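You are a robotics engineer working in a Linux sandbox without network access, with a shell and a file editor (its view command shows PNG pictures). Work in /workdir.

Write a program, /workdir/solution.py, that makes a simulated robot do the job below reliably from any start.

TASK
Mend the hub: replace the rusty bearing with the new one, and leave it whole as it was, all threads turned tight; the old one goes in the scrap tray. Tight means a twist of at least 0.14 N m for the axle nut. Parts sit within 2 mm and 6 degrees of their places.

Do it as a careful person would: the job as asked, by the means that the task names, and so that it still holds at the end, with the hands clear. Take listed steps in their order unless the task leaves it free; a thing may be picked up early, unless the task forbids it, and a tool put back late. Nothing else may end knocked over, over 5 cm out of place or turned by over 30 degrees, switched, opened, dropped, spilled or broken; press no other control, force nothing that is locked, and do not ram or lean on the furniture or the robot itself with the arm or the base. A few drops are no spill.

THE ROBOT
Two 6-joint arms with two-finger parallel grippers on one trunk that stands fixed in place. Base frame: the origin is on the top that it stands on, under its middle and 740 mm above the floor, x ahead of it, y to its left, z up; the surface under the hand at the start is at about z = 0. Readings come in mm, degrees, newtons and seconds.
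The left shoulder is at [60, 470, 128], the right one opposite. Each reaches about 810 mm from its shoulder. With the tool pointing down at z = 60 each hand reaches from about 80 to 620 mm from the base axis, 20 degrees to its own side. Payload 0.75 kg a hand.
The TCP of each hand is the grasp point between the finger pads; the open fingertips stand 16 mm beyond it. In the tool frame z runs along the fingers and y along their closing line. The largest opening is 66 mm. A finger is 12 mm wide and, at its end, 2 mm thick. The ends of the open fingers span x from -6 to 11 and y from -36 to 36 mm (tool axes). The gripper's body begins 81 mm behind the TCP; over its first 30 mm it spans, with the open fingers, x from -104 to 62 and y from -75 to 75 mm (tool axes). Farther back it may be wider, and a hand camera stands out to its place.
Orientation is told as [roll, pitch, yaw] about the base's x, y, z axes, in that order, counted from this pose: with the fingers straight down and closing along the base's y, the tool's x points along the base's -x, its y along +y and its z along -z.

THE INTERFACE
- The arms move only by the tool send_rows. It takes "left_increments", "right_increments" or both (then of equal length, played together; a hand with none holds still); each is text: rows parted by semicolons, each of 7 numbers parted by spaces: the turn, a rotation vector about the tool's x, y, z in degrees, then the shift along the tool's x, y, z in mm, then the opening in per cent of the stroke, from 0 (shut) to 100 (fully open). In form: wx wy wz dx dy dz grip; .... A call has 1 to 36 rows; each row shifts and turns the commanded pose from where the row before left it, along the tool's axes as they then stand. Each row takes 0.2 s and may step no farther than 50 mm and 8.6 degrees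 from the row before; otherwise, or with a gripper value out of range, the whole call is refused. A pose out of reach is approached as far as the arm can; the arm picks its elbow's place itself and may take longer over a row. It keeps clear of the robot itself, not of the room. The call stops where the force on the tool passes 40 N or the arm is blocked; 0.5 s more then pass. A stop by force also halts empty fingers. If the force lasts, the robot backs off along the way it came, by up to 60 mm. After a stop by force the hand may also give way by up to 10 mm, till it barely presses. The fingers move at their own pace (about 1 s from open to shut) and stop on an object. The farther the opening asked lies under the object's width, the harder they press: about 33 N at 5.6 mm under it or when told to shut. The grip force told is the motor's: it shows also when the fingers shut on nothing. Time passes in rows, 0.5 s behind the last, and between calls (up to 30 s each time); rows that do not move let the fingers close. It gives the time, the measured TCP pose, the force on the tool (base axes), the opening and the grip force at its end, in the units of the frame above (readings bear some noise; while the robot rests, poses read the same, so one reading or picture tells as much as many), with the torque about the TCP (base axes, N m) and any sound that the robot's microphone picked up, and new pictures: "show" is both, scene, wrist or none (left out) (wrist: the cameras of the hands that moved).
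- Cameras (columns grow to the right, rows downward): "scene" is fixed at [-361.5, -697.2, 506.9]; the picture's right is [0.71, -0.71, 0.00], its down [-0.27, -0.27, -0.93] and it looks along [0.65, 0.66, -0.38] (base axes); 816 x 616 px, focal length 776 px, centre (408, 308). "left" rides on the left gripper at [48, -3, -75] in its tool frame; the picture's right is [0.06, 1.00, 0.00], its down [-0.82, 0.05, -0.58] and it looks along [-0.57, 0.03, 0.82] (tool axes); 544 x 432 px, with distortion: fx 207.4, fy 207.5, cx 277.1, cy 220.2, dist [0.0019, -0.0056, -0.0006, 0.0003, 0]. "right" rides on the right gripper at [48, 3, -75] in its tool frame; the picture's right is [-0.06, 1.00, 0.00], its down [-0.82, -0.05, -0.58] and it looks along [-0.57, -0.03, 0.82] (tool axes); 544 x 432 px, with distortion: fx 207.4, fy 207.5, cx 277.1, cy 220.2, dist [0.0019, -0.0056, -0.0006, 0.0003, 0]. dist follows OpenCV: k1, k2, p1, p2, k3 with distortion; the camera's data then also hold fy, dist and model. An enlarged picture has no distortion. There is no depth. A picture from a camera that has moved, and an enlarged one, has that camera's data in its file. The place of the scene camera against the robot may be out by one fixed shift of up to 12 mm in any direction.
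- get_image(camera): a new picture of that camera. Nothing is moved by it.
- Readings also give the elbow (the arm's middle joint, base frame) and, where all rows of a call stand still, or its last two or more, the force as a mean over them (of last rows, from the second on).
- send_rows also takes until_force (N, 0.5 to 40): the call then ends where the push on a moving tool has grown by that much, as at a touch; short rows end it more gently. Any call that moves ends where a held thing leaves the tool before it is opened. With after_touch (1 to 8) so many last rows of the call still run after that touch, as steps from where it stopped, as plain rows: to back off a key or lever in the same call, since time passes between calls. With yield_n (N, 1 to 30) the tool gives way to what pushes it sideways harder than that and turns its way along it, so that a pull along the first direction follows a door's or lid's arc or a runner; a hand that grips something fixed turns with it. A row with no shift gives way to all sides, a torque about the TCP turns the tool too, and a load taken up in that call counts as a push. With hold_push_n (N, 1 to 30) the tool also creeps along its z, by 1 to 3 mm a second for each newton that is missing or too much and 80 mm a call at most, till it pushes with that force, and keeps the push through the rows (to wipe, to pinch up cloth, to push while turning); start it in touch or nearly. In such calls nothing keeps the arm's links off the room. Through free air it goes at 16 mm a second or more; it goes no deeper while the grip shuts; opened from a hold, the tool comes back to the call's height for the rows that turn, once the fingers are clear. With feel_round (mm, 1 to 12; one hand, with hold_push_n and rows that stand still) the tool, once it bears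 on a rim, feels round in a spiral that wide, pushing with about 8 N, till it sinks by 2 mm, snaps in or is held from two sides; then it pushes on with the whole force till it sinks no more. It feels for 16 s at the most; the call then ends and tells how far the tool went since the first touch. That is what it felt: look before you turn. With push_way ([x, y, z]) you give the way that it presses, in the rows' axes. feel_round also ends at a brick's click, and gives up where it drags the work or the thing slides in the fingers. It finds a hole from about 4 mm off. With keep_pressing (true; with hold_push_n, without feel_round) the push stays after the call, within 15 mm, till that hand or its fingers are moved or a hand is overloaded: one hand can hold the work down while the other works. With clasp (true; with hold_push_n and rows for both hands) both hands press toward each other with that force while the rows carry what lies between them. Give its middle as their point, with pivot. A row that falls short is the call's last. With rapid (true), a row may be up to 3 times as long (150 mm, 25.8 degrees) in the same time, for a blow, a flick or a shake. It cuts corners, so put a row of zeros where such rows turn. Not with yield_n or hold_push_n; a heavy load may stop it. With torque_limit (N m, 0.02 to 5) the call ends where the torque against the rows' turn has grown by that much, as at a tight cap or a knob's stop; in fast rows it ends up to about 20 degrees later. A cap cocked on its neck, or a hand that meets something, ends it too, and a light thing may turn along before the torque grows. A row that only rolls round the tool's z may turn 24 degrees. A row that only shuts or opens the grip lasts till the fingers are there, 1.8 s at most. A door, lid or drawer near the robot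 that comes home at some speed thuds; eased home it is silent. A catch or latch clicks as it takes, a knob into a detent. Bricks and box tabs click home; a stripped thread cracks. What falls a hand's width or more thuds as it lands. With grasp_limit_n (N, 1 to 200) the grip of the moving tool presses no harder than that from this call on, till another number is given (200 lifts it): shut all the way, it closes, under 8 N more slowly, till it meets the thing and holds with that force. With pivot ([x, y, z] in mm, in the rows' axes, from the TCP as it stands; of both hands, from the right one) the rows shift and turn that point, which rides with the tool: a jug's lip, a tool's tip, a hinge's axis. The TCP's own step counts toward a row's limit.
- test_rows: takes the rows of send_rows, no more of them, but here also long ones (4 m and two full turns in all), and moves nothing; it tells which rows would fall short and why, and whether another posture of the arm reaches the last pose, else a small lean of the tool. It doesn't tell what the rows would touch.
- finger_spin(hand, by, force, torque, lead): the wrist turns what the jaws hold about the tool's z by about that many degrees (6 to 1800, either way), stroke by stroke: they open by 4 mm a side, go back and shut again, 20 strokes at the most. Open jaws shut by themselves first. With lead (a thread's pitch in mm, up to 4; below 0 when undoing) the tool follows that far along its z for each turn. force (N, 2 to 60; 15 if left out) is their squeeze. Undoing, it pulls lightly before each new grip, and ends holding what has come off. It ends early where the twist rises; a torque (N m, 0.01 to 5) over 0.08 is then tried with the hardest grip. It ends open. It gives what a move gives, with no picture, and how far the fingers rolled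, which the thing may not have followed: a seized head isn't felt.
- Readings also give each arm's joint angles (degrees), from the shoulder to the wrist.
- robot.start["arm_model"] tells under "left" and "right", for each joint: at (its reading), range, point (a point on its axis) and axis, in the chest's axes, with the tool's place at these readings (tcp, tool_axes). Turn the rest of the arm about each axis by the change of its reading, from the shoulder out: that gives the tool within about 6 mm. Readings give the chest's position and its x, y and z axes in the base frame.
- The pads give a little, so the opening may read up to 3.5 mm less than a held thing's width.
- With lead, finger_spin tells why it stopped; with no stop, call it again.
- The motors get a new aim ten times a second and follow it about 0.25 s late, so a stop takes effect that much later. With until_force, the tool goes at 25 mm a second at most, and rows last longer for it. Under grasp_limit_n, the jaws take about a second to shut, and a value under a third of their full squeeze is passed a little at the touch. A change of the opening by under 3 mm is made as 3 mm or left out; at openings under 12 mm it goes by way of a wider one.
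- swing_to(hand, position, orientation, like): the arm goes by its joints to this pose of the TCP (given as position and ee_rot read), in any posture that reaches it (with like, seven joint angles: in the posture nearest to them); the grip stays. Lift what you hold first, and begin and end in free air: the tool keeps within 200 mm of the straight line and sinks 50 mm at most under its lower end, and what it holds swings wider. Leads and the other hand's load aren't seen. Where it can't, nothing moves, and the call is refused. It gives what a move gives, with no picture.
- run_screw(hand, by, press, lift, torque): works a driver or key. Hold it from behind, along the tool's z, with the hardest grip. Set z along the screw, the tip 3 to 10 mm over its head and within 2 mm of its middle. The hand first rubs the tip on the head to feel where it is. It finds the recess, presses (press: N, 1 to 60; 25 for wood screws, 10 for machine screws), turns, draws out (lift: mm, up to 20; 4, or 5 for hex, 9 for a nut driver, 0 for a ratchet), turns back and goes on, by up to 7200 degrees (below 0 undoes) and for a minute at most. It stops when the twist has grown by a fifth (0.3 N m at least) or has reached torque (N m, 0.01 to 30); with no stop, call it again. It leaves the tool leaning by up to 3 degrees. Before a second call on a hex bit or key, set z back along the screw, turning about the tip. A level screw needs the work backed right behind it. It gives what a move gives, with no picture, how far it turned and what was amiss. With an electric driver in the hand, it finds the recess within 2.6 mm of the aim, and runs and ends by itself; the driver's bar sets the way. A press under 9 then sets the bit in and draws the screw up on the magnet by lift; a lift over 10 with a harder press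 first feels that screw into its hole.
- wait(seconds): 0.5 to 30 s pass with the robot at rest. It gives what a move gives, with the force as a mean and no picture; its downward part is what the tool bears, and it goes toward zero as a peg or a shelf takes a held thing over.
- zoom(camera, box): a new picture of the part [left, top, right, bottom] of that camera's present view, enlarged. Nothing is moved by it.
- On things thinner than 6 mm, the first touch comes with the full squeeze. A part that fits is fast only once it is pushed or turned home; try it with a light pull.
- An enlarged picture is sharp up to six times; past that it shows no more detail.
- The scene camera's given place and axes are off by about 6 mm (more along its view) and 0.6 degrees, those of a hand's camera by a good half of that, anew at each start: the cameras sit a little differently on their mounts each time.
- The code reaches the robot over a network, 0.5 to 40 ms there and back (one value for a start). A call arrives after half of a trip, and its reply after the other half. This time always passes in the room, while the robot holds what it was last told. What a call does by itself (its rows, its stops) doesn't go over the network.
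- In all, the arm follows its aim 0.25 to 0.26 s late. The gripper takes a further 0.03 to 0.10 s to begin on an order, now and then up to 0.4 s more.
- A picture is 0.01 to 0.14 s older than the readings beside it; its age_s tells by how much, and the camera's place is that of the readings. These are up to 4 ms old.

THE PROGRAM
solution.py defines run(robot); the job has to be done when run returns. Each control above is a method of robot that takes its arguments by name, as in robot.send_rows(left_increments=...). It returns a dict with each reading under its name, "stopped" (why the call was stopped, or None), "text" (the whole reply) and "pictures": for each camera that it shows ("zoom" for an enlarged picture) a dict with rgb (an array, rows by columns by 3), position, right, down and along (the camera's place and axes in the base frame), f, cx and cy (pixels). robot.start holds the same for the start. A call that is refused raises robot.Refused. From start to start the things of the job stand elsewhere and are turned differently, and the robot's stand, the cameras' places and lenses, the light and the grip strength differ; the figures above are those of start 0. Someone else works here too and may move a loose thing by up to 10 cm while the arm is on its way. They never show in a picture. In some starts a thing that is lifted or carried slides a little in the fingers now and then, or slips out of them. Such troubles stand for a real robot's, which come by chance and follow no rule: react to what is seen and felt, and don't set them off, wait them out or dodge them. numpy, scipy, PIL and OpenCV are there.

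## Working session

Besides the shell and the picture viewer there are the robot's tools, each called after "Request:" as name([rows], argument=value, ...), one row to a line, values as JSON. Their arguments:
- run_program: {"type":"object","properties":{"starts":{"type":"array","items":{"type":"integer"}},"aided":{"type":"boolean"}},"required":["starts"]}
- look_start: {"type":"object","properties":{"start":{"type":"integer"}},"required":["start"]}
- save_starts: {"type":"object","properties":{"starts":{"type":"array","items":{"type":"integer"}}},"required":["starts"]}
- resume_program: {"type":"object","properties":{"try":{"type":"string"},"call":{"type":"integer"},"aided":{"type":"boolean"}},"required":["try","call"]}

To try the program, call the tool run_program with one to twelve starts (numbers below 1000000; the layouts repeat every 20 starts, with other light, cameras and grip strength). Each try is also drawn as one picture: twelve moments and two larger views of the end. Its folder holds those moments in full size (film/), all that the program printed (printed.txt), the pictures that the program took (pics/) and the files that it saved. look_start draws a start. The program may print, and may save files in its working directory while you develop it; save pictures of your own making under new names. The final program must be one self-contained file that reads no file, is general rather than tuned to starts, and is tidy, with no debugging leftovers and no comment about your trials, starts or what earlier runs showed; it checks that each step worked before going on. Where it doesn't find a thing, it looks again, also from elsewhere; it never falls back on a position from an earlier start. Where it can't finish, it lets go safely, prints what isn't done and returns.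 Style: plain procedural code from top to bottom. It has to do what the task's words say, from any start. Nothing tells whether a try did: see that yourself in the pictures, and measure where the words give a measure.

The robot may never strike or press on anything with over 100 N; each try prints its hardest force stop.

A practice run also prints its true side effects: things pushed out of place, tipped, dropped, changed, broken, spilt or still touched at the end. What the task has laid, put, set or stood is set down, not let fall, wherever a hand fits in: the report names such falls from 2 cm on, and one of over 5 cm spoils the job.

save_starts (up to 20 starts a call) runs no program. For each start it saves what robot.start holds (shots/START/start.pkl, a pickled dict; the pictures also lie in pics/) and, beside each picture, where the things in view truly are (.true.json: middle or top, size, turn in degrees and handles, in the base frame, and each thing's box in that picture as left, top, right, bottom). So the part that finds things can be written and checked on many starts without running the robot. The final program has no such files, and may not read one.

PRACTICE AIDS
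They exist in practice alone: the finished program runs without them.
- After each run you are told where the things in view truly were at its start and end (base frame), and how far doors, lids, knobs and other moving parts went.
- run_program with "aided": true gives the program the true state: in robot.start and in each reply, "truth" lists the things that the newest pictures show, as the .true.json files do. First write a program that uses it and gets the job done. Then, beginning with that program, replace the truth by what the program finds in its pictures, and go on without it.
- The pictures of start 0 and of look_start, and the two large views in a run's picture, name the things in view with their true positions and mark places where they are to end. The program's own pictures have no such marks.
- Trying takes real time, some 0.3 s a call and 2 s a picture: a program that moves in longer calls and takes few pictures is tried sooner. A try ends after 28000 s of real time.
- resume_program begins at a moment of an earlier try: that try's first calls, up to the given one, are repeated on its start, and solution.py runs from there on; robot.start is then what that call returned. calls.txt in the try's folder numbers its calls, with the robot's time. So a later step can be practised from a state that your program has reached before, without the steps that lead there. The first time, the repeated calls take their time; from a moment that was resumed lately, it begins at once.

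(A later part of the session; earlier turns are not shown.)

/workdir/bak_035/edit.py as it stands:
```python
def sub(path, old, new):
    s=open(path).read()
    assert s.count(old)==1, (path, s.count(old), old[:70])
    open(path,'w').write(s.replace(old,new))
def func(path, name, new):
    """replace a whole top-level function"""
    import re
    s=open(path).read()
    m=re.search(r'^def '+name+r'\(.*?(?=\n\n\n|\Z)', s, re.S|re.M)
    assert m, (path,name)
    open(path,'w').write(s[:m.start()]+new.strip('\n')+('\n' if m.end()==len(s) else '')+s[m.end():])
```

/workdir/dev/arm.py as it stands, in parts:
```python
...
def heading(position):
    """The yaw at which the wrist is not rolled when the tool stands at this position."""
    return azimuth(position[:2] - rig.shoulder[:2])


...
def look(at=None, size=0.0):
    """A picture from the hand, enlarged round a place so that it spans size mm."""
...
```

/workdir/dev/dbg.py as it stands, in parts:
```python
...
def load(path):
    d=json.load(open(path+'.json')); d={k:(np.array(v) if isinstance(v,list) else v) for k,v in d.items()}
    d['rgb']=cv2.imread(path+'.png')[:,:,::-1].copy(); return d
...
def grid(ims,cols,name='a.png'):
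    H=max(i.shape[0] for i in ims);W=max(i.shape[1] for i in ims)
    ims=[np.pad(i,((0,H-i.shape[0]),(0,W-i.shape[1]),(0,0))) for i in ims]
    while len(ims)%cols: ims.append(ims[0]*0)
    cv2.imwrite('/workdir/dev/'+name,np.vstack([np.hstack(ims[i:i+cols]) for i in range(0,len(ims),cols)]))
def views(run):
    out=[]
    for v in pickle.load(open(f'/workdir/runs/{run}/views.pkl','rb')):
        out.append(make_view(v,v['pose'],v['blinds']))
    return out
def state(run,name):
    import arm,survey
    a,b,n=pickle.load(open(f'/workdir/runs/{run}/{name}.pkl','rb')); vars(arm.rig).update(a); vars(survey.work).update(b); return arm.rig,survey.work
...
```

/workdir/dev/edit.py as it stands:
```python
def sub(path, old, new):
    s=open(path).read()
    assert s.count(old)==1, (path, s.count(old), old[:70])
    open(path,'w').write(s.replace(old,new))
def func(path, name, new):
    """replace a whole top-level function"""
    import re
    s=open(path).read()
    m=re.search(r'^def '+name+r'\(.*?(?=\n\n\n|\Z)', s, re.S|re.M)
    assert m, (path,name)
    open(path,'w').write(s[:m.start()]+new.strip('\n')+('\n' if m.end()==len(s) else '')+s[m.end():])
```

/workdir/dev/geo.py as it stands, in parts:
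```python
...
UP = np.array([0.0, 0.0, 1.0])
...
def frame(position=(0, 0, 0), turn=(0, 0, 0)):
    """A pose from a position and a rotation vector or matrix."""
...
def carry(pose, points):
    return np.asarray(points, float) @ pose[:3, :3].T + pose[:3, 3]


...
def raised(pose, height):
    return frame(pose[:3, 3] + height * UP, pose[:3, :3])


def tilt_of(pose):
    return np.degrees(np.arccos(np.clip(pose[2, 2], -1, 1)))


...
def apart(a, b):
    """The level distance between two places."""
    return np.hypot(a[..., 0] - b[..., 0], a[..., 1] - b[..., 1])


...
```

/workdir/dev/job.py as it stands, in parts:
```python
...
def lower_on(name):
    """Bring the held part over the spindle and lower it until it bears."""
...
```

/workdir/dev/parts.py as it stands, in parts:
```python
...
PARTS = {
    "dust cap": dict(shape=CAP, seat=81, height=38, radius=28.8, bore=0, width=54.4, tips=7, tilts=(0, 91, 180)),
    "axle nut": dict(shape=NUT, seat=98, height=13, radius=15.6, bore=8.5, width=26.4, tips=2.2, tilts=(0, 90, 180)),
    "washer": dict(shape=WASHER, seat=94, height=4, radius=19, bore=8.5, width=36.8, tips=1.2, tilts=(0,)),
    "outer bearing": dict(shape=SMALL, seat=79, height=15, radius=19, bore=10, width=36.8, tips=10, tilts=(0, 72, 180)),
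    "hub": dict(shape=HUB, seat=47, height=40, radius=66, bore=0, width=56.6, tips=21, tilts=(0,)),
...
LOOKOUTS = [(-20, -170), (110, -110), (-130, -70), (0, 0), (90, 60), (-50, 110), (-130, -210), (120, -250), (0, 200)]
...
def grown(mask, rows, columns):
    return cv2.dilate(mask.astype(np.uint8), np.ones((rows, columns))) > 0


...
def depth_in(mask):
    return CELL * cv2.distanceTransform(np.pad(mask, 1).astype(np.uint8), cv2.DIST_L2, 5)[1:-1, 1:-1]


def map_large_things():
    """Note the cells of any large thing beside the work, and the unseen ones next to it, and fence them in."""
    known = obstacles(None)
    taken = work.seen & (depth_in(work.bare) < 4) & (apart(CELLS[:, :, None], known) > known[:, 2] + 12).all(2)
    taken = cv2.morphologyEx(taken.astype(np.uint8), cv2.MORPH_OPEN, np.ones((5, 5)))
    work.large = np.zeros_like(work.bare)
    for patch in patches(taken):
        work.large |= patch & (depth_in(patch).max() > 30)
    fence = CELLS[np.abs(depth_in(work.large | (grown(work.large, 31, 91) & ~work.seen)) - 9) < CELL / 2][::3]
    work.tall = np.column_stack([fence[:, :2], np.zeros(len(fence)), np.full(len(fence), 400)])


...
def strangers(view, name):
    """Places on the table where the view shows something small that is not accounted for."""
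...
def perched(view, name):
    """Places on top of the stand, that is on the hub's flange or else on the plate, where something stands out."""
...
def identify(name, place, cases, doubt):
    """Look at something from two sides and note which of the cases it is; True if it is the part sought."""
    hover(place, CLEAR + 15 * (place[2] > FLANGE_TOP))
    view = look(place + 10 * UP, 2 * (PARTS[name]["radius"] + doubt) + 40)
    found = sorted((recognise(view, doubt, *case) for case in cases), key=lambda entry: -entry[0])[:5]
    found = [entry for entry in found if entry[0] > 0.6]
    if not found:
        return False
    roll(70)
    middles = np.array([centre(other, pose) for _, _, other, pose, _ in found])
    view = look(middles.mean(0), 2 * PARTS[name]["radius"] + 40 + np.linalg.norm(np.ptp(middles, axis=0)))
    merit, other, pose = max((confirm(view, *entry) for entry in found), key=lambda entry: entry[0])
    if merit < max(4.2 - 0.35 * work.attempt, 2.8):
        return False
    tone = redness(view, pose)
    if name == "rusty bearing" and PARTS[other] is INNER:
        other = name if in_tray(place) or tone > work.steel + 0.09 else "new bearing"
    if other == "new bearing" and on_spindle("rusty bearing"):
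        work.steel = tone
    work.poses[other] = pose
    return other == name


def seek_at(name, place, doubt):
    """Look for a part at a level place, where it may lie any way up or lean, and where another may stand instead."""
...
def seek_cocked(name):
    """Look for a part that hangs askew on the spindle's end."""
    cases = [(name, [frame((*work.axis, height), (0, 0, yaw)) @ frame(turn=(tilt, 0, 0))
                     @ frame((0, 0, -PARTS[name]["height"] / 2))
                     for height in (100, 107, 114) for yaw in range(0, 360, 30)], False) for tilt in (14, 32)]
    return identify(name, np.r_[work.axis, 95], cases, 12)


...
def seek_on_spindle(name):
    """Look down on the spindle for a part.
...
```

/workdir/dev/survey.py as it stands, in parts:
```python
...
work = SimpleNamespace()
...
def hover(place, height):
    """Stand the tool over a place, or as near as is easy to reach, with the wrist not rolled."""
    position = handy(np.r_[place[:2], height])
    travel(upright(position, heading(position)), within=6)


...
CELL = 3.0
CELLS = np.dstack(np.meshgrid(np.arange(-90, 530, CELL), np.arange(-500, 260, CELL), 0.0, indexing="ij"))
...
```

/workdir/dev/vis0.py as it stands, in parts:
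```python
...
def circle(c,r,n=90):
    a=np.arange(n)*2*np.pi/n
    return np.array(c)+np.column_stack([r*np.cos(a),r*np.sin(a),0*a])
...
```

```bash
cd /workdir/dev; cat job.py
```

```text
from parts import *

# ---------------------------------------------------------------- handling the parts

# Sections of the gripper and wrist: height over the fingertips, x from, x to, width beyond the pads.
HULL = np.array([(0, -5, 11, 3), (80, -33, 25, 37), (85, -40, 62, 42), (97, -104, 62, 42), (130, -104, 62, 42),
                 (180, -50, 50, 17), (240, -50, 50, 17)])
SWING = (-32, 50)  # how far the tool can lean either way before its body comes near the table
PITCH = 1.5


@cache
def hull_points(opening, shut):
    """Points that fill the gripper's body and the way of its fingers from one opening to another."""
    points = []
    for above in (0, 6, 13, 22, 35, 50, 65, 85, 97, 130, 180, 240):
        back, front, side = (np.interp(above, HULL[:, 0], column) for column in HULL.T[1:])
        inner, outer = (shut / 2, opening / 2 + side) if above < 80 else (6, 33 + side)
        count = 13j if above in (85, 97) else 6j
        points.append(np.mgrid[back:front:count, inner:outer:count / 1.5, 16 - above:17 - above].reshape(3, -1).T)
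    return np.vstack(points + [half * [1, -1, 1] for half in points])


def clearance(tool, things, opening=66, shut=0):
    """The least room, in mm, round the gripper at this pose."""
    points = carry(tool, hull_points(opening, shut))[:, None]
    things = things[(things[:, 3] > points[..., 2].min() + 1) & (apart(tool[:3, 3], things) < things[:, 2] + 280)]
    return np.maximum(apart(points, things) - things[:, 2], points[..., 2] - things[:, 3]).min(initial=99)


def lying(pose):
    return 45 < tilt_of(pose) < 135


def pinch(name, yaw, side):
    """Where the fingertips pinch a ring, and from what opening: by its faces if it lies, else by its wall."""
    part, pose = PARTS[name], work.poses[name]
    axis = pose[:3, 2] * np.sign(pose[2, 2])
    way = UP if lying(pose) else side * upright((0, 0, 0), yaw)[:3, 1]
    way = unit(way - (way @ axis) * axis)
    if lying(pose):
        return centre(name, pose) + (part["radius"] - 11) * way, part["height"] + 20
    inner, outer = max(part["bore"] - 7, 2), part["radius"] + 5
    return centre(name, pose) + (inner + outer) / 2 * way + (part["height"] / 2 - 4) * axis, outer - inner


def grip_pose(name, yaw, slant=0.0, side=0):
    """Where the tool grips a part: across its middle or, on one side, with a pinch.

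    The middle of the fingertips goes on the part; on the nut the wrist's axis does.
    """
    part, pose = PARTS[name], work.poses[name]
    tips = part["tips"] + work.trim if on_spindle(name) else max(part["tips"], 0)
    place = carry(pose, (0, 0, tips + 2))
    if side:
        place = pinch(name, yaw, side)[0]
    elif tilt_of(pose) > 45:
        place = carry(pose, (0, 0, part["tips"] + 4))
        place[2] = max(place[2] - 3, lowest(name, pose) + 2)
    tool = leaning(upright(place + 14 * UP, yaw), slant or reach_lean(place) * np.cos(np.radians(yaw - heading(place))))
    return tool @ frame((-3 if side else 0 if name == "axle nut" else -1, 0, 0))


def grip_yaws(name, side=0):
    """The yaws at which the fingers can take a part, the least rolled first."""
    pose = work.poses[name]
    straight, first, period = heading(pose[:3, 3]), azimuth(pose[:, 0]), {"axle nut": 60, "hub": 90}.get(name, 15)
    if side:
        first, period = (azimuth(pose[:, 2]) + 90, 180) if lying(pose) else (first, 30)
    elif lying(pose):
        return [straight + np.clip(wrap(azimuth(pose[:, 2]) - straight), -162, 162)]
    elif 10 < tilt_of(pose) < 170 and not (on_spindle(name) and period > 15):
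        first, period = azimuth(pose[:, 2]), 180
    rolls = wrap(first - straight, period) + period * np.arange(-10, 11)
    return [straight + angle for angle in sorted(rolls, key=abs) if abs(angle) < 160]


def possible_grips(name):
    """Grips of a loose part as (drawback, opening, yaw, slant, side).

    A part that is upside down is best gripped at a slant, from which it can be swung further.
    The hub's flange leaves only the way along its axis.
    """
    part, pose, grips = PARTS[name], work.poses[name], []
    slants = {0: 0, SWING[0]: 6, 25: 6}
    if tilt_of(pose) > 135 and name != "rusty bearing":
        slants = {SWING[0]: 0, 0: 4, 25: 6}
    for yaw in grip_yaws(name):
        if name == "hub":
            slants = {6 * round(np.degrees(np.arcsin(pose[:3, 2] @ upright((0, 0, 0), yaw)[:3, 0])) / 6): 0}
        for opening in (66, min(66, part["width"] + 13)):
            grips += [(drawback + (opening < 66), opening, yaw, slant, 0) for slant, drawback in slants.items()]
    for side in (1,) if lying(pose) and name != "hub" else (1, -1) if part["bore"] else ():
        grips += [(8 + abs(slant) / 15, pinch(name, yaw, side)[1], yaw, slant, side)
                  for yaw in grip_yaws(name, side) for slant in slants]
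    return grips


def choose_grip(name):
    """The opening, yaw, slant and side that are in reach, leave the gripper room and have not been tried here."""
    if on_spindle(name):
        return 66, grip_yaws(name)[0], 0, 0
    things, found = np.vstack([obstacles(name), work.tall]), []
    for drawback, opening, *grip in possible_grips(name):
        tool = grip_pose(name, *grip)
        room = clearance(tool, things, opening, 0 if grip[2] else PARTS[name]["width"])
        repeats = sum((np.abs(step_between(tool, tried)) < [6, 6, 6, 12, 12, 25]).all() for tried in work.tried)
        if room > -1 - min(work.attempt, 8):
            found.append((round(min(room, 14)) - drawback - 7 * repeats, tool, (opening, *grip)))
    for _, tool, grip in sorted(found, key=lambda entry: -entry[0]):
        if in_reach(tool):
            work.tried.append(tool)
            return grip
    raise RuntimeError("the fingers cannot get at it")


def nearest_grip(name, yaw, slant, side):
    return grip_pose(name, min(grip_yaws(name, side), key=lambda other: abs(other - yaw)), slant, side)


def take_hold(name, side):
    """Shut the fingers and check by their opening that the part is between them."""
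    set_grip(0)
    miss = rig.gap - PARTS[name]["width"]
    if rig.gap < 2 if side else abs(miss) > (2.5 if tilt_of(work.poses[name]) < 10 else 6):
        work.trim += 0.7 * np.sign(miss)
        raise RuntimeError("the fingers did not get hold of it")
    work.held, rig.load = inverse(rig.tool) @ work.poses[name], rig.gap
    if not side and not on_spindle(name):
        work.held[1, 3] -= centre(name, work.held)[1]


def backed(tool, distance):
    return tool @ frame((0, 0, -distance))


def grab(name):
    """Bring the fingers round a part, looking at it on the way, and shut them; returns the grip's slant and side."""
    opening, *grip = choose_grip(name)
    foot, tool = lowest(name, work.poses[name]), grip_pose(name, *grip)
    top = max(2 * centre(name, work.poses[name])[2] - foot, SPINDLE_TOP * on_spindle(name))
    over = min((top + 12 - carry(tool, (0, 0, 16))[2]) / -tool[2, 2], 85)
    travel(backed(tool, over + 12))
    if not measure(name, 8):
        raise RuntimeError("it is not where it was")
    if opening < 66:
        set_grip(opening)
    move(backed(nearest_grip(name, *grip), over), within=1.5)
    if not creep(backed(nearest_grip(name, *grip), 4 + abs(grip[1]) / 8 + 5 * abs(grip[2])), stride=6, give=5, free=3):
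        raise RuntimeError("something is in the way of the fingers")
    measure(name, 3)
    goal = nearest_grip(name, *grip)
    if carry(goal, FINGER[[0, 3]])[:, 2].min() < foot + 2 and not on_spindle(name):
        move(raised(goal, 2.5 + abs(grip[1]) / 10 + 5 * abs(grip[2])), within=1)
        creep(raised(goal, -5), stride=1.5, give=2)
        relax()
    else:
        move(goal, within=0.5)
    take_hold(name, grip[2])
    return grip[1:]


def held_pose():
    return rig.tool @ work.held


def lift(name):
    """Raise the held part off the table, or draw it up the spindle until it is free."""
    if on_spindle(name):
        heavy = name in ("hub", "dust cap")
        for _ in range(3):
            goal = raised(rig.tool, SPINDLE_TOP + 8 - held_pose()[2, 3])
            if creep(goal, give=12 if heavy else 7.5, free=12 if name == "hub" else 2.5, twist=20 * ("bearing" in name)):
                break
            relax()
        else:
            raise RuntimeError("it is stuck on the spindle")
    else:
        outward = (held_pose() - work.stand)[:3, 3] * [1, 1, 0]
        overlap = PARTS["hub"]["radius"] + PARTS[name]["radius"] + 5 - np.linalg.norm(outward)
        if name != "hub" and on_spindle("hub") and held_pose()[2, 3] < 50 and overlap > 0:
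            move(frame(overlap * unit(outward) + 10 * UP) @ rig.tool, within=4)  # out from under the flange
        move(raised(rig.tool, 25), within=8)
    del work.poses[name]


def placing(name, place, tool):
    """The pose at which the tool, turned as it is here, has the held part resting on a place."""
    return standing(name, place, tool @ work.held) @ inverse(work.held)


def held_tilt():
    return tilt_of(upright((0, 0, 0), 0) @ work.held)


def holding_at(name, place, yaw):
    """The tool's pose that has the held part on a place, and level unless it is toppled."""
    tool = upright((0, 0, 0), yaw)
    lean = min(held_tilt(), 25) * (held_tilt() < 45)
    return placing(name, place, frame(turn=lean * unit(np.cross((tool @ work.held)[:3, 2], UP))) @ tool)


def haul(name, goal):
    """Carry the held part to above a pose of the tool, no higher than the things on the way ask."""
    things, under = obstacles(name), rig.tool[2, 3] - lowest(name, held_pose())
    things = things[things[:, 3] < 130]
    margin = things[:, 2] + np.maximum(PARTS[name]["radius"] + 30, 75 * (things[:, 3] > 45))

    def needed(pose):
        return under + max(28, np.max(things[:, 3] + 13 - 1.5 * np.maximum(apart(pose[:3, 3], things) - margin, 0)))

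    if needed(rig.tool) > rig.tool[2, 3] + 6:
        move(raised(rig.tool, needed(rig.tool) - rig.tool[2, 3]), within=8)
    unwind(goal)
    way, poses = line(rig.tool, goal, 22), [rig.tool]
    heights = np.array([needed(pose) for pose in [rig.tool] + way])
    heights = np.minimum(np.maximum.accumulate(heights), np.maximum.accumulate(heights[::-1])[::-1])
    for pose, height in zip(way, heights[1:]):
        poses += line(poses[-1], raised(pose, height - pose[2, 3]), 28)
    if follow(poses[1:]) not in (None, OUT_OF_REACH) or off_by(poses[-1]) > 25:
        raise RuntimeError("the hand met something on the way")


def free_spot(name):
    """The bare place nearest to the spindle at which a part can stand and be taken again."""
    radius, things = PARTS[name]["radius"], [*obstacles(name), *work.tall]
    if name != "hub" and on_spindle("hub") and not on_spindle("new bearing"):
        things.append(np.r_[free_spot("hub")[:2], 66, 40])
    room = depth_in(closed(work.bare, 3)) - max(radius + 12, 45)
    for thing in things:
        needed = max(radius + (35 if thing[3] < 45 else 20), 55 if thing[3] < 45 else 75 if thing[3] < 97 else 125)
        room = np.minimum(room, apart(CELLS, thing) - thing[2] - needed)
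    stretch = np.maximum(np.abs(apart(CELLS, rig.shoulder) - 330) - 110, 0)
    return CELLS.reshape(-1, 3)[np.argmin(apart(CELLS, work.axis) - 20 * np.minimum(room, 0) + 2 * stretch)]


def swinging_spot(name):
    """A bare place, well in from the table's edge, and a yaw at which the gripper has room to swing either way."""
    things, found = np.vstack([obstacles(name), work.tall]), []
    places = CELLS[::6, ::6][depth_in(closed(work.bare, 3))[::6, ::6] > 45]
    for spot in places[(apart(places[:, None], things) > things[:, 2] + 45).all(1) & (places[:, 0] > 30)]:
        for yaw in heading(spot) + np.arange(-120, 121, 30):
            tools = [leaning(upright(spot + 30 * UP, yaw), lean) for lean in (0, *SWING)]
            room = min(clearance(tool, things) for tool in tools)
            if room > -1:
                found.append((min(room, 40) - abs(yaw - heading(spot)) / 40 - 10 * (spot[0] < 80), spot, yaw, tools))
    for _, spot, yaw, tools in sorted(found, key=lambda entry: -entry[0]):
        if all(in_reach(tool) for tool in tools):
            return spot, yaw
    raise RuntimeError("there is no room to stand it up")


def checked_spot(name):
    """A free spot that a fresh look shows to be still bare."""
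    for _ in range(4):
        spot = free_spot(name)
        hover(spot, 190)
        strange = strange_cells(look(), None)[1] & (apart(CELLS, spot) < PARTS[name]["radius"] + 35)
        taken = patches(strange & work.bare)
        if not taken:
            break
        work.bare &= ~np.any(taken, axis=0)
    return spot


def lay_down(name, goal):
    """Set the held part down by feel, with the tool at about this pose."""
    move(raised(goal, 9), within=2)
    if creep(raised(goal, -14), stride=2, give=5 if name == "hub" else 2.5):
        raise RuntimeError("it did not touch down")
    relax()
    work.poses[name] = held_pose()


def lay_aside(name, lean=None):
    """Lay the held part on the open table with the tool leaning so, and let it settle.

    With no lean given a toppled part is swung toward upright; from upside down that takes more than one go.
    """
    spot, yaw = swinging_spot(name)
    haul(name, placing(name, spot, leaning(upright((0, 0, 0), yaw), lean or 0)))
    if lean is None:
        measure_held(name)
        lean = SWING[1] if held_tilt() < 165 else 0
        if PARTS[name] is INNER and held_tilt() > 135:
            lean = min(lean, held_tilt() - INNER["tilts"][1] - 3)  # it stays on its side only if laid there gently
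    goal = placing(name, spot, leaning(upright((0, 0, 0), yaw), lean))
    move(raised(goal, 25), within=6)
    lay_down(name, goal)
    set_grip(rig.gap + 8 if rig.gap < 20 else 66)
    raise RuntimeError("it lay awkwardly and has to be gripped anew")


def park(name, spot):
    """Stand the held part on the table."""
    if held_tilt() > 45:
        return lay_aside(name)
    things = np.vstack([obstacles(name), work.tall])
    yaw = max(heading(spot) + np.array([0, 30, -30, 60, -60, 90, -90, 120, -120]),
              key=lambda yaw: min(clearance(holding_at(name, spot, yaw), things), 26))
    haul(name, holding_at(name, spot, yaw))
    measure_held(name)
    lay_down(name, holding_at(name, spot, yaw))
    set_grip(66)
    pose = work.poses[name]
    place = np.r_[centre(name, pose)[:2], np.clip(lowest(name, pose), -1, 1)]
    work.poses[name] = frame(place, (0, 0, azimuth(pose[:, 0])))
    move(upright(rig.tool[:3, 3] + (PARTS[name]["height"] + 15) * UP, yaw_of(rig.tool)), within=4)
    if not measure(name, 10):
        raise RuntimeError("it does not stand where it was put")


def scrap(name):
    """Set the held part down in the tray, leaning the tool outward as far as the reach asks."""
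    spot = (work.tray - 15 * unit(work.tray - rig.shoulder)) * [1, 1, 0] + 4 * UP
    tool = leaning(upright((0, 0, 0), heading(spot)), reach_lean(spot))
    haul(name, placing(name, spot, tool))
    measure_held(name)
    lay_down(name, placing(name, spot, tool))
    set_grip(54)
    pose = work.poses[name]
    work.poses[name] = rests(name, np.r_[centre(name, pose)[:2], 4], 180 * (tilt_of(pose) > 90))[0]
    move(raised(rig.tool, 70), within=8)
    set_grip(66)
    seen = measure(name, 15, rise=1.5)
    sight_tray()
    if not (seen and in_tray(work.poses[name][:3, 3])):
        raise RuntimeError("it is not seen in the tray")


def regrip_nut(roll_to, height):
    """Let go of the nut, wind the wrist back to about this roll and grip the flats again at this height."""
    relax()
    work.poses["axle nut"] = frame(np.r_[work.axis, height - 16 - PARTS["axle nut"]["tips"]], held_pose()[:3, :3])
    set_grip(42)
    roll(60 * np.trunc((roll_to - rig.joints[5]) / 60), pace=24)
    move(upright(np.r_[work.axis, height], yaw_of(rig.tool)), within=0.7)
    set_grip(0)
    if abs(rig.gap - PARTS["axle nut"]["width"]) > 2.5:
        raise RuntimeError("the fingers did not get hold of its flats")
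    work.held, rig.load = inverse(rig.tool) @ frame(work.poses["axle nut"][:3, 3], (0, 0, yaw_of(rig.tool))), rig.gap


def comes_free():
    """Try the held nut with a light pull."""
    free = creep(raised(rig.tool, 6), stride=2, give=3)
    if not free:
        relax()
    return free


def unscrew():
    height = grip_pose("axle nut", 0)[2, 3]
    for _ in range(14):
        if held_pose()[2, 3] > SPINDLE_TOP - 4.5 and comes_free():
            return
        regrip_nut(160, min(height, SPINDLE_TOP + 17))
        angle = -160 - rig.joints[5]
        roll(angle, angle * PITCH / 360)
        height -= angle * PITCH / 360
    raise RuntimeError("it does not come off its thread")


def twist():
    return rig.reply["right_ft_torque"][2]


def screw_down():
    """Run the held nut down its thread, slowly near its seat, and tighten it."""
    foot, seat, drag = min(held_pose()[2, 3], SPINDLE_TOP - 2.5), PARTS["axle nut"]["seat"], [0.15]
    for stroke in range(60):
        if stroke == 0 or rig.joints[5] > 135:
            regrip_nut(-160, max(foot, seat) + 16 + PARTS["axle nut"]["tips"])
        start, pace = rig.joints[5], 12 if foot > seat + 2.2 else 1.5
        angle = min(155 - start, 35 * pace)
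        stopped = roll(angle, angle * PITCH / 360, pace, torque_limit=0.2)
        foot -= (rig.joints[5] - start) * PITCH / 360
        if not stopped and twist() < np.median(drag) + 0.12:
            drag.append(twist())
            continue
        for _ in range(14):
            if twist() > np.median(drag) + 0.3:
                return
            roll(0.4)
    raise RuntimeError("it does not get tight")


def lower_on(name):
    """Bring the held part over the spindle and lower it until it bears."""
    yaw = heading(work.axis)
    if name == "hub":
        turn = wrap(azimuth(work.stand[:, 0]) - azimuth((upright((0, 0, 0), yaw) @ work.held)[:, 0]))
        yaw += turn if abs(turn) < 140 else wrap(turn, 90)
    haul(name, holding_at(name, np.r_[work.axis, 0], yaw))
    measure_held(name)
    move(holding_at(name, np.r_[work.axis, SPINDLE_TOP + 3], yaw), within=0.5)
    seat = SPINDLE_TOP - 1.5 if name == "axle nut" else PARTS[name]["seat"]
    work.poses[name] = held_pose()
    rocking = {"axle nut": 0, "hub": 0, "dust cap": 6}.get(name, 20)
    creep(holding_at(name, np.r_[work.axis, seat - 14], yaw), give=6.5 if name == "hub" else 3.5, twist=rocking)
    work.poses[name] = held_pose()
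    return lowest(name, held_pose()) - seat


def press_home():
    """Push the held cap down until it snaps onto the hub."""
    goal, rig.aim = rig.tool, rig.joints
    while "snap" not in rig.heard and rig.reply["right_contact_force"][2] < 36 and rig.tool[2, 3] - goal[2, 3] < 22:
        goal = raised(goal, -1.5)
        if follow([goal], twist=4, onward=True):
            break
    if "snap" not in rig.heard:
        raise RuntimeError("it did not snap home")
    relax()
    if measure("hub", 3):  # the hub spins freely: turn it back to how it stood
        roll(wrap(azimuth(work.poses["hub"][:, 0]) - azimuth(work.stand[:, 0]), 90), pace=5)


def pick_up(name):
    """Get a part into the air, wherever it is."""
    slant, pinched = grab(name)
    if name == "axle nut" and on_spindle(name):
        unscrew()
    lift(name)
    if pinched:
        lay_aside(name, slant)


def sight_tray():
    hover(work.tray, 200)
    for place in blobs(look(), "red", 14, 85, 170)[:1]:
        work.tray = place


def take_off(name):
    """Take a part off the spindle and stand it on the table; the rusty bearing goes in the tray."""
    if name != "rusty bearing":
        spot = checked_spot(name)
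        pick_up(name)
        park(name, spot)
    elif not in_tray(work.poses[name][:3, 3]):
        sight_tray()
        pick_up(name)
        scrap(name)


def seated(name):
    """Look down the spindle and tell whether a part sits in its place."""
    hover(work.axis, CLEAR + 15 * (name == "dust cap"))
    seen = measure(name, 3, rise=1.5)
    return seen and abs(work.poses[name][2, 3] - PARTS[name]["seat"]) < 3.8 and tilt_of(work.poses[name]) < 5


def put_on(name):
    """Fit a part on the spindle and see that it sits in its place."""
    if name not in ("axle nut", "dust cap") and on_spindle(name) and seated(name):
        return
    pose = work.poses[name]
    if name == "axle nut" and on_spindle(name) and pose[2, 3] < SPINDLE_TOP - 4 and tilt_of(pose) < 8 and not work.crossed:
        grab(name)
    else:
        pick_up(name)
        measure_held(name)
        if held_tilt() > 6:
            park(name, free_spot(name))
            raise RuntimeError("it had to be gripped anew")
        rig.heard = ""
        if lower_on(name) > 9:
            lift(name)
            raise RuntimeError("it does not go down to its seat")
        if name == "axle nut":
            roll(160 - rig.joints[5], (160 - rig.joints[5]) * PITCH / 360, 12, torque_limit=0.25)
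            if comes_free():
                lift(name)
                raise RuntimeError("its thread did not catch")
    if name == "axle nut":
        screw_down()
    if name == "dust cap":
        press_home()
    relax()
    work.poses[name] = frame(np.r_[work.axis, PARTS[name]["seat"]], (0, 0, azimuth(held_pose()[:, 0])))
    set_grip(66)
    work.crossed = name == "axle nut"
    if not seated(name):
        raise RuntimeError("it does not sit in its place")


def get_clear(name):
    """After a mishap, put down what is still held and raise the open hand; returns where the part last was."""
    last = (held_pose() if name not in work.poses else work.poses[name])[:3, 3]
    if rig.load and name not in work.poses:
        try:
            park(name, free_spot(name))
        except RuntimeError:
            pass
        last = held_pose()[:3, 3]
    rig.load = 0.0
    relax()
    if 3 < rig.gap < 54:
        set_grip(rig.gap + 12)
    elif rig.gap > 3:
        set_grip(66)
    move(raised(rig.tool, max(CLEAR - rig.tool[2, 3], 0)), within=8)
    set_grip(66)
    return last


def see_through(step, name):
    """Carry out a step, finding the part anew and trying again after each mishap."""
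    work.trim, work.crossed, work.tried = 0.0, False, []
    for work.attempt in range(14):
        try:
            if work.attempt:
                find(name, get_clear(name))
            return step(name)
        except (RuntimeError, rig.robot.Refused) as mishap:
            print(f"{name}: {mishap}")
    get_clear(name)
    raise RuntimeError(f"the {name} would not go as it should")


def prepare(robot):
    connect(robot)
    park_left_hand()
    find_unit()
    survey()
    work.poses = {name: raised(work.stand, part["seat"]) for name, part in PARTS.items() if name != "new bearing"}
    work.held = frame()
    map_large_things()


def look_for(name):
    if name not in work.poses:
        find(name, work.stand[:3, 3] + (*LOOKOUTS[0], 0))


STEPS = ([(look_for, "new bearing")]
         + [(take_off, name) for name in ("dust cap", "axle nut", "washer", "outer bearing", "hub", "rusty bearing")]
         + [(put_on, name) for name in ("new bearing", "hub", "outer bearing", "washer", "axle nut", "dust cap")])


def run(robot):
    undone = list(STEPS)
    try:
        prepare(robot)
        while undone:
            see_through(*undone[0])
            undone.pop(0)
        move(raised(rig.tool, 60), within=8)
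        print("The hub is mended.")
    except (RuntimeError, robot.Refused) as trouble:
        steps = ", ".join(f"{step.__name__.replace('_', ' ')} the {name}" for step, name in undone)
        print(f"Stopped: {trouble}. Not done: {steps or 'drawing the hand further back'}.")
```

```bash
cd /workdir/dev; cat harness.py lg.py dbg.py; ls /workdir; ls /workdir/*/ | head -80
```

```text
"""development wrapper: logs views, moves and state"""
import pickle,sys,time,traceback,copy
import numpy as np
np.set_printoptions(precision=2, suppress=True, linewidth=170)
import arm
from arm import *
WATCH=['zzz']; RAW=[]; STEPS=open('steps.txt','w'); LOG=open('log.txt','w'); VIEWS=[]; N=[0]; TRUTH={}
def say(*a):
    print(f'[{N[0]} t={rig.reply["time_s"] if hasattr(rig,"reply") else 0}]',*a,file=LOG,flush=True)
class Wrap:
    def __init__(s,r): s._r=r; s.start=r.start; s.Refused=r.Refused
    def __getattr__(s,k):
        f=getattr(s._r,k)
        def g(**kw):
            r=f(**kw); N[0]+=1
            if N[0]>2600: raise KeyError('too many calls')
            if r.get('stopped'): say('STOPPED',r['stopped'])
            ex=[l for l in r['text'].split('\n') if not l.startswith(('left','right','chest','time_s','truth','enlarged','zoom'))]
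            if ex and k=='send_rows' and not r.get('stopped'): say('TEXT',ex)
            for t in r.get('truth') or []:
                if 'centre' in t: TRUTH[t['name']]=t
            return r
        return g
def mods(): return [m for n,m in sys.modules.items() if n in('arm','survey','job','parts','steps')]
def patch(name,fn):
    old=[getattr(m,name) for m in mods() if hasattr(m,name)][0]; new=fn(old)
    for m in mods():
        if hasattr(m,name): setattr(m,name,new)
    return new
def pose_txt(p): return str(np.r_[p[:3,3],np.degrees(p[:2,2]*np.sign(p[2,2])),np.degrees(np.arctan2(p[1,0],p[0,0]))])
def fmt(a):
    if isinstance(a,np.ndarray) and a.shape==(4,4): return pose_txt(a)
    if isinstance(a,dict): return a.get('name','{}')
    if isinstance(a,list) and len(a)>6: return f'[{len(a)}]'
    if isinstance(a,tuple) and len(a)==2 and isinstance(a[0],dict): return '.'
    if isinstance(a,(tuple,list)): return '('+', '.join(fmt(x) for x in a)+')'
    if isinstance(a,float): return f'{a:.2f}'
    return str(a)[:90].replace('\n','')
def trace(name,state=False):
    def deco(f):
        def g(*a,**k):
            try: r=f(*a,**k)
            except RuntimeError as e:
                say(name,fmt(a),'RAISED',e,tr(WATCH[0])); raise
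            say(name,fmt(a),k or '','->',fmt(r),*( ['| tool',pose_txt(rig.tool),'gap',rig.gap,'F',rig.reply['right_contact_force']] if state else [])); return r
        return g
    return patch(name,deco)
def begin(robot):
    def deco(f):
        def g(*a,**k):
            v=f(*a,**k); VIEWS.append(dict({x:y for x,y in v.items() if x!='tone'},call=N[0],tool=rig.tool,joints=rig.joints,gap=rig.gap,mount=rig.mount,truth=dict(TRUTH))); say('view',len(VIEWS)-1); return v
        return g
    patch('look',deco)
    def deco2(f):
        def g(c,**k):
            r=f(c,**k); q=joints_for(rig.command,rig.joints)
            print(f'[{N[0]} t=0]',len(c),pose_txt(rig.tool),'gap',rig.gap,'F',rig.reply['right_contact_force'],'Tz',rig.reply['right_ft_torque'][2],tr(WATCH[0]),'#',q-rig.joints,getattr(rig,'aim',q)-rig.joints,getattr(rig,'way',0),file=STEPS,flush=True)
            RAW.append((N[0],rig.reply['time_s'],q,rig.joints,getattr(rig,'aim',q),getattr(rig,'way',q*0),rig.lead.copy(),len(c))); return r
        return g
    patch('play',deco2)
    return Wrap(robot)
def keep(name):
    import survey
    pickle.dump(({k:v for k,v in vars(rig).items() if k!='robot'},vars(survey.work),N[0]),open(name+'.pkl','wb')); say('KEPT',name)
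def restore(robot,path):
    import survey
    a,b,N[0]=pickle.load(open(path,'rb')); vars(rig).update(a); vars(survey.work).update(b); rig.robot=robot
def end(): pickle.dump(VIEWS,open('views.pkl','wb')); pickle.dump(RAW,open('raw.pkl','wb'))
def tr(name):
    t=[v for k,v in TRUTH.items() if any(n in k for n in name.split('|')) and 'holder' not in k]
    return ' '.join(f"/{x['name'][:5]} {' '.join(str(int(c)) for c in x['centre'])} t{x['tilt']} y{int(x['yaw'])}" for x in t)
def steps(name):
    def deco(f):
        def g(*a,**k):
            r=f(*a,**k); say('  .',pose_txt(rig.tool),'gap',rig.gap,'F',rig.reply['right_contact_force'],'Tz',rig.reply['right_ft_torque'][2],tr(name)); return r
        return g
    patch('play',deco)
def scene(at,size=120):
    s=rig.robot.get_image(camera='scene')['pictures']['scene'] if not hasattr(rig,'scene') else rig.scene
    rig.scene=s; c=project(dict(s,pose=camera_pose(s)),np.array(at,float)); h=size/2*s['f']/np.linalg.norm(s['position']-at)
    rig.robot.zoom(camera='scene',box=[int(max(0,c[0]-1.3*h)),int(max(0,c[1]-h)),int(min(816,c[0]+1.3*h)),int(min(616,c[1]+h))])
def guard(f):
    try: f()
    except Exception: say(traceback.format_exc()); print(traceback.format_exc().strip().split('\n')[-1])
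    finally: end()
import sys,re,os
run=sys.argv[1]; a=int(sys.argv[2]) if len(sys.argv)>2 else 0; b=int(sys.argv[3]) if len(sys.argv)>3 else 10**9; pat=sys.argv[4] if len(sys.argv)>4 else ''
n=0
for l in open(f'/workdir/runs/{run}/'+os.environ.get('F','log')+'.txt'):
    m=re.match(r'\[(\d+) t=',l)
    if m: n=int(m.group(1))
    if not os.environ.get('Q'): l=l.split('#')[0]
    if a<=n<=b and re.search(pat,l):
        l=re.sub(r' t=[\d.]+','',l); l=re.sub(r'(-?\d+\.\d*)',lambda m:(f'{float(m.group(1)):.1f}' if abs(float(m.group(1)))>=1 else f'{float(m.group(1)):.2f}').replace('-0.00','0').replace('0.00','0'),l)
        l=re.sub(r'\s+',' ',l).replace("{'within': ","{w").replace('[ ','[').replace(' ]',']').replace("'",''); print(l[:230])
from geo import *
import json,pickle
np.set_printoptions(precision=2, suppress=True, linewidth=170)
def load(path):
    d=json.load(open(path+'.json')); d={k:(np.array(v) if isinstance(v,list) else v) for k,v in d.items()}
    d['rgb']=cv2.imread(path+'.png')[:,:,::-1].copy(); return d
def draw(view,items,scale=2,size=None,text=''):
    im=cv2.resize(view['rgb'][:,:,::-1],None,fx=scale,fy=scale,interpolation=cv2.INTER_CUBIC); allp=[]
    for k,(shape,pose) in enumerate(items):
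        e=visible_edges(view,shape,pose,[o for j,o in enumerate(items) if j!=k])
        uv=(project(view,carry(pose,e[:,:3]))+.5)*scale-.5; allp.append(uv)
        for u,v in uv: cv2.circle(im,(int(round(u*4)),int(round(v*4))),4,[(0,255,0),(0,0,255),(255,0,255),(255,255,0)][k%4],-1,cv2.LINE_AA,2)
    if size:
        a=allp[0] if len(allp[0]) else np.array([[272.,216]])*scale; c=(a.max(0)+a.min(0))/2; im=cv2.getRectSubPix(im,(size,size),tuple(np.round(c)))
    cv2.putText(im,text,(4,16),0,.5,(0,0,0),3); cv2.putText(im,text,(4,16),0,.5,(0,255,255),1)
    return im
def grid(ims,cols,name='a.png'):
    H=max(i.shape[0] for i in ims);W=max(i.shape[1] for i in ims)
    ims=[np.pad(i,((0,H-i.shape[0]),(0,W-i.shape[1]),(0,0))) for i in ims]
    while len(ims)%cols: ims.append(ims[0]*0)
    cv2.imwrite('/workdir/dev/'+name,np.vstack([np.hstack(ims[i:i+cols]) for i in range(0,len(ims),cols)]))
def views(run):
    out=[]
    for v in pickle.load(open(f'/workdir/runs/{run}/views.pkl','rb')):
        out.append(make_view(v,v['pose'],v['blinds']))
    return out
def state(run,name):
    import arm,survey
    a,b,n=pickle.load(open(f'/workdir/runs/{run}/{name}.pkl','rb')); vars(arm.rig).update(a); vars(survey.work).update(b); return arm.rig,survey.work
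def repose(v):
    import arm
    v['pose']=arm.chain(v['joints']+arm.rig.zero)[0]@arm.rig.mount; v['blinds']=carry(arm.chain(v['joints']+arm.rig.zero)[0],arm.finger_faces(v['gap'])); return v
def refine(build,P,cases,rounds=(1.5,1,.7,.5),prior=1.0,slack=[3,3,3,2,2,2]):
    """cases: [view,pose,others]; P: dict of free dims"""
    keys=list(P); x=np.array([P[k] for k in keys],float); x0=x.copy()
    for reach in rounds:
        S0=build(dict(zip(keys,x))); E0=S0['edges']; dE=[]
        for d in np.eye(len(x))*1e-4:
            dE.append((build(dict(zip(keys,x+d)))['edges'][:,:3]-E0[:,:3])/1e-4)
        dE=np.array(dE); idx={tuple(e[:3]):i for i,e in enumerate(E0)}
        A=np.eye(len(x))/prior**2; b=(x0-x)/prior**2; qs=[]
        for c in cases:
            v=c[0]; c[1],q,_=fit(v,S0,c[1],slack,c[2],reach=reach); qs.append(q); p=c[1]
            e=visible_edges(v,S0,p,c[2])
            if len(e)<20: continue
            ii=[idx[tuple(a[:3])] for a in e]; px,n=edge_normals(v,p,e)
            sc=v['f']/np.linalg.norm(p[:3,3]-v['pose'][:3,3]); w=max(1.5,reach*sc)
            off,st=nearest_edges(v,px,n,w); wt=np.clip((st-2)/10,0,1)/(1+(2*off/w)**2)/4
            Jp=np.array([((project(v,carry(nudged(p,d),e[:,:3]))-px)*n).sum(1)/.01 for d in np.eye(6)*.01]).T
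            Jx=np.array([((project(v,carry(p,e[:,:3]+.01*d[ii]))-px)*n).sum(1)/.01 for d in dE]).T
            H=np.linalg.inv(Jp.T*wt@Jp+np.diag(1/np.square(slack))); B=Jx.T*wt@Jp
            A+=Jx.T*wt@Jx-B@H@B.T; b+=Jx.T@(wt*off)-B@H@(Jp.T@(wt*off))
        x=x+np.linalg.solve(A,b); sd=np.sqrt(np.diag(np.linalg.inv(A)))
        print(f'q={np.mean(qs):.2f}',' '.join(f'{k}={a:.2f}' for k,a in zip(keys,x)))
    print('   sd',' '.join(f'{k}={a:.2f}' for k,a in zip(keys,sd)))
    return dict(zip(keys,x))
bak_023
bak_025
bak_031
bak_033
bak_035
dev
pics
runs
shots
solution.py
start0
/workdir/bak_023/:
__pycache__
a.png
arm.py
c1.py
c2.py
c3.py
c4.py
c5.py
c6.py
cal.pkl
dbg.py
drive.py
ex0.py
geo.py
harness.py
job.py
kin0.py
lg.py
lib0.py
log.txt
m0.png
m1.png
m1.py
mont.py
parts.py
parts_old.py
shapes.py
steps.txt
survey.py
t1.py
t2.py
t3.py
t4.py
t5.py
t6.py
v1.py
v2.py
v3.py
v4.py
v5.py
v6.py
v7.py
v8.py
v9.py
vis0.py

/workdir/bak_025/:
__pycache__
a.png
arm.py
c1.py
c2.py
c3.py
c4.py
c5.py
c6.py
c7.py
cal.pkl
dbg.py
drive.py
edit.py
ex0.py
geo.py
harness.py
job.py
kin0.py
lg.py
lib0.py
log.txt
m0.png
m1.png
m1.py
maps.py
mont.py
parts.py
parts_old.py
shapes.py
solution_driver.py
steps.txt
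```

```bash
cd /workdir/dev; cat > /tmp/e1.py <<'EOF'
import sys; sys.path.insert(0,'/workdir/dev')
from edit import *
P='/workdir/dev/parts.py'; J='/workdir/dev/job.py'
sub(P,'''    return identify(name, np.r_[work.axis, 95], cases, 12)
''','''    if identify(name, np.r_[work.axis, 95], cases, 12) and tilt_of(work.poses[name]) < 8:
        del work.poses[name]
    return name in work.poses
''')
sub(P,"max(4.2 - 0.35 * work.attempt, 2.8)","max(4.2 - 0.4 * work.attempt, 3.0)")
func(P,'find','''
def search_spindle(name, last):
    return seek_on_spindle(name) or seek_cocked(name)


def search_table(name, last):
    """Look over the table and the stand, first where the part last was and then from all round."""
    middle, tried = work.stand[:3, 3] + carry(frame(turn=(0, 0, 137 * work.attempt)), (20, 0, 0)), []
    for place, height in [(last, 190)] + [(middle + (x, y, 0), 230) for x, y in LOOKOUTS]:
        try:
            hover(place, height)
            view = look()
            places = strangers(view, name) + perched(view, name)
            for stranger in sorted(places, key=lambda stranger: apart(stranger, last))[:3]:
                if all(np.linalg.norm(stranger - other) > 12 for other in tried):
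                    tried.append(stranger)
                    if seek_at(name, stranger, max(25, 0.6 * PARTS[name]["radius"])):
                        return True
        except RuntimeError as mishap:
            print(f"While looking for the {name}: {mishap}")
    return False


def find(name, last):
    """Search for a part, beginning near where it last was; every third time the table comes first in any case."""
    work.poses.pop(name, None)
    if name == "rusty bearing" and apart(last, work.tray) < 140 and seek_at(name, work.tray * [1, 1, 0] + 4 * UP, 50):
        return
    spindle_first = apart(last, work.axis) < 130 and work.attempt % 3
    for search in (search_spindle, search_table) if spindle_first else (search_table, search_spindle):
        if search(name, last):
            return
    raise RuntimeError("it cannot be found")
''')
sub(P,'''    fence = CELLS[np.abs(depth_in(work.large | (grown(work.large, 31, 91) & ~work.seen)) - 9) < CELL / 2][::3]
    work.tall = np.column_stack([fence[:, :2], np.zeros(len(fence)), np.full(len(fence), 400)])''',
'''    fence = CELLS[np.abs(depth_in(work.large | (grown(work.large, 31, 91) & ~work.seen)) - 27) < CELL / 2][::3]
    work.tall = np.column_stack([fence[:, :2], np.full((len(fence), 2), (20, 400))])''')
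sub(J,'''        if lower_on(name) > 9:''','''        if lower_on(name) > (5 if name == "dust cap" else 9):''')
sub(J,'''                found.append((min(room, 40) - abs(yaw - heading(spot)) / 40 - 10 * (spot[0] < 80), spot, yaw, tools))''',
'''                cramped = 10 * (spot[0] < 80) + 8 * (apart(spot, rig.shoulder) < 240)
                found.append((min(room, 40) - abs(yaw - heading(spot)) / 40 - cramped, spot, yaw, tools))''')
EOF
python /tmp/e1.py; ls /workdir/runs | tail -30; cat v33.py; cat v28.py
```

```text
032_start360
032_start362
032_start365
032_start367
032_start370
032_start373
032_start375
032_start376
033_start400
033_start401
033_start402
033_start403
034_start362
034_start365
034_start370
034_start373
034_start375
034_start376
034_start381
034_start384
035_start370
035_start373
035_start375
035_start383
035_start386
035_start387
035_start388
035_start391
035_start392
035_start399
import sys,glob,pickle,numpy as np
for d in sorted(glob.glob('/workdir/runs/'+sys.argv[1]+'*')):
    V=pickle.load(open(d+'/views.pkl','rb')); last={}
    for v in V:
        for k in ('leaflet','scrap tray'):
            t=v['truth'].get(k)
            if t and abs(t['centre'][1])<450:
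                c=np.array(t['centre'])
                if k in last and np.linalg.norm(c-last[k][0])>2.5: print(d[-12:],k,last[k][1],v['call'],last[k][0],c)
                last[k]=(c,v['call'])
import re,glob,sys,numpy as np
from dbg import views
W={'dust cap':'dust cap','axle nut':'axle nut','washer':'thrust washer','outer bearing':'small bearing','hub':'trailer hub','new bearing':'new bearing','rusty bearing':'rusty bearing'}
for d in sorted(glob.glob('/workdir/runs/'+sys.argv[1]+'_*')):
    V=views(d.split('/')[-1]); best={}
    for l in open(d+'/log.txt'):
        m=re.match(r'\[(\d+) t=[\d.]+\] confirm \(\{\}, ([-\d.]+), ([\d.]+).*-> \(([-\d.]+), ([a-z ]+), \[(.*)\]\)',l)
        if m:
            n=int(m[1]); e=(float(m[4]),float(m[2]),m[5],np.array(m[6].split(),float))
            if e[0]>best.get(n,(0,))[0]: best[n]=e
    out=[]
    for n,e in best.items():
        t=[v for v in V if v['call']<=n][-1]['truth'].get(W[e[2]])
        ok=t is not None and np.hypot(*(np.array(t['centre'])[:2]-e[3][:2]))<(26 if e[2]=='dust cap' else 16)
        out.append(f"{e[2][:4]}{'' if ok else '!'} {e[0]:.1f}")
    print(d[-3:],' | '.join(out))
```

```bash
cd /workdir/dev; cat > /tmp/e2.py <<'EOF'
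import sys; sys.path.insert(0,'/workdir/dev')
from edit import *
P='/workdir/dev/parts.py'; J='/workdir/dev/job.py'
func(P,'find','''
def search_tray(name, last):
    return name == "rusty bearing" and seek_at(name, work.tray * [1, 1, 0] + 4 * UP, 50)


def find(name, last):
    """Search for a part, beginning near where it last was; every third time the table comes before the spindle."""
    work.poses.pop(name, None)
    searches = [search_table, search_spindle]
    if apart(last, work.axis) < 130 and work.attempt % 3:
        searches.reverse()
    searches.insert(0 if apart(last, work.tray) < 140 else 2, search_tray)
    if not any(search(name, last) for search in searches):
        raise RuntimeError("it cannot be found")
''')
EOF
python /tmp/e2.py; cat > /tmp/t.py <<'EOF'
import sys,glob,os; sys.path.insert(0,'/workdir/dev')
from dbg import *
import parts as P
ims=[]
for d in sorted(glob.glob('/workdir/runs/035_*')):
    r=d.split('/')[-1]
    if not os.path.exists(d+'/s0.pkl'): continue
    rig,work=state(r,'s0'); P.work.poses={n:P.raised(work.stand,p['seat']) for n,p in P.PARTS.items() if n!='new bearing'}
    P.map_large_things()
    im=np.zeros(work.bare.shape+(3,),np.uint8); im[work.seen]=90; im[work.bare]=(60,140,200); im[work.large]=(255,255,255)
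    for x,y,rr,t in work.tall: cv2.circle(im,(int((y+500)/3),int((x+90)/3)),int(rr/3),(0,0,255),1)
    V=pickle.load(open(d+'/views.pkl','rb')); t=V[-1]['truth'].get('leaflet'); print(r,len(work.tall),t and (t['centre'],t.get('size'),t.get('yaw')))
    ims.append(cv2.resize(im[::-1,::-1],None,fx=1.5,fy=1.5))
grid(ims,4)
EOF
python /tmp/t.py
```

```text
035_start370 147 ([515.0, -175.0, 133.0], [420.0, 193.0, 265.0], -70.0)
035_start373 165 ([448.0, -4.0, 133.0], [420.0, 193.0, 265.0], -83.0)
035_start375 75 ([543.0, -41.0, 133.0], [420.0, 193.0, 265.0], -99.0)
035_start383 169 ([510.0, -119.0, 133.0], [420.0, 193.0, 265.0], -89.0)
035_start386 91 ([540.0, -258.0, 133.0], [420.0, 193.0, 265.0], -69.0)
035_start387 125 ([527.0, -296.0, 133.0], [420.0, 193.0, 265.0], -100.0)
035_start388 157 ([459.0, -88.0, 133.0], [420.0, 193.0, 265.0], -73.0)
035_start391 155 ([470.0, -38.0, 133.0], [420.0, 193.0, 265.0], -99.0)
035_start392 97 ([517.0, -338.0, 133.0], [420.0, 193.0, 265.0], -78.0)
035_start399 100 ([545.0, -14.0, 133.0], [420.0, 193.0, 265.0], -103.0)
```

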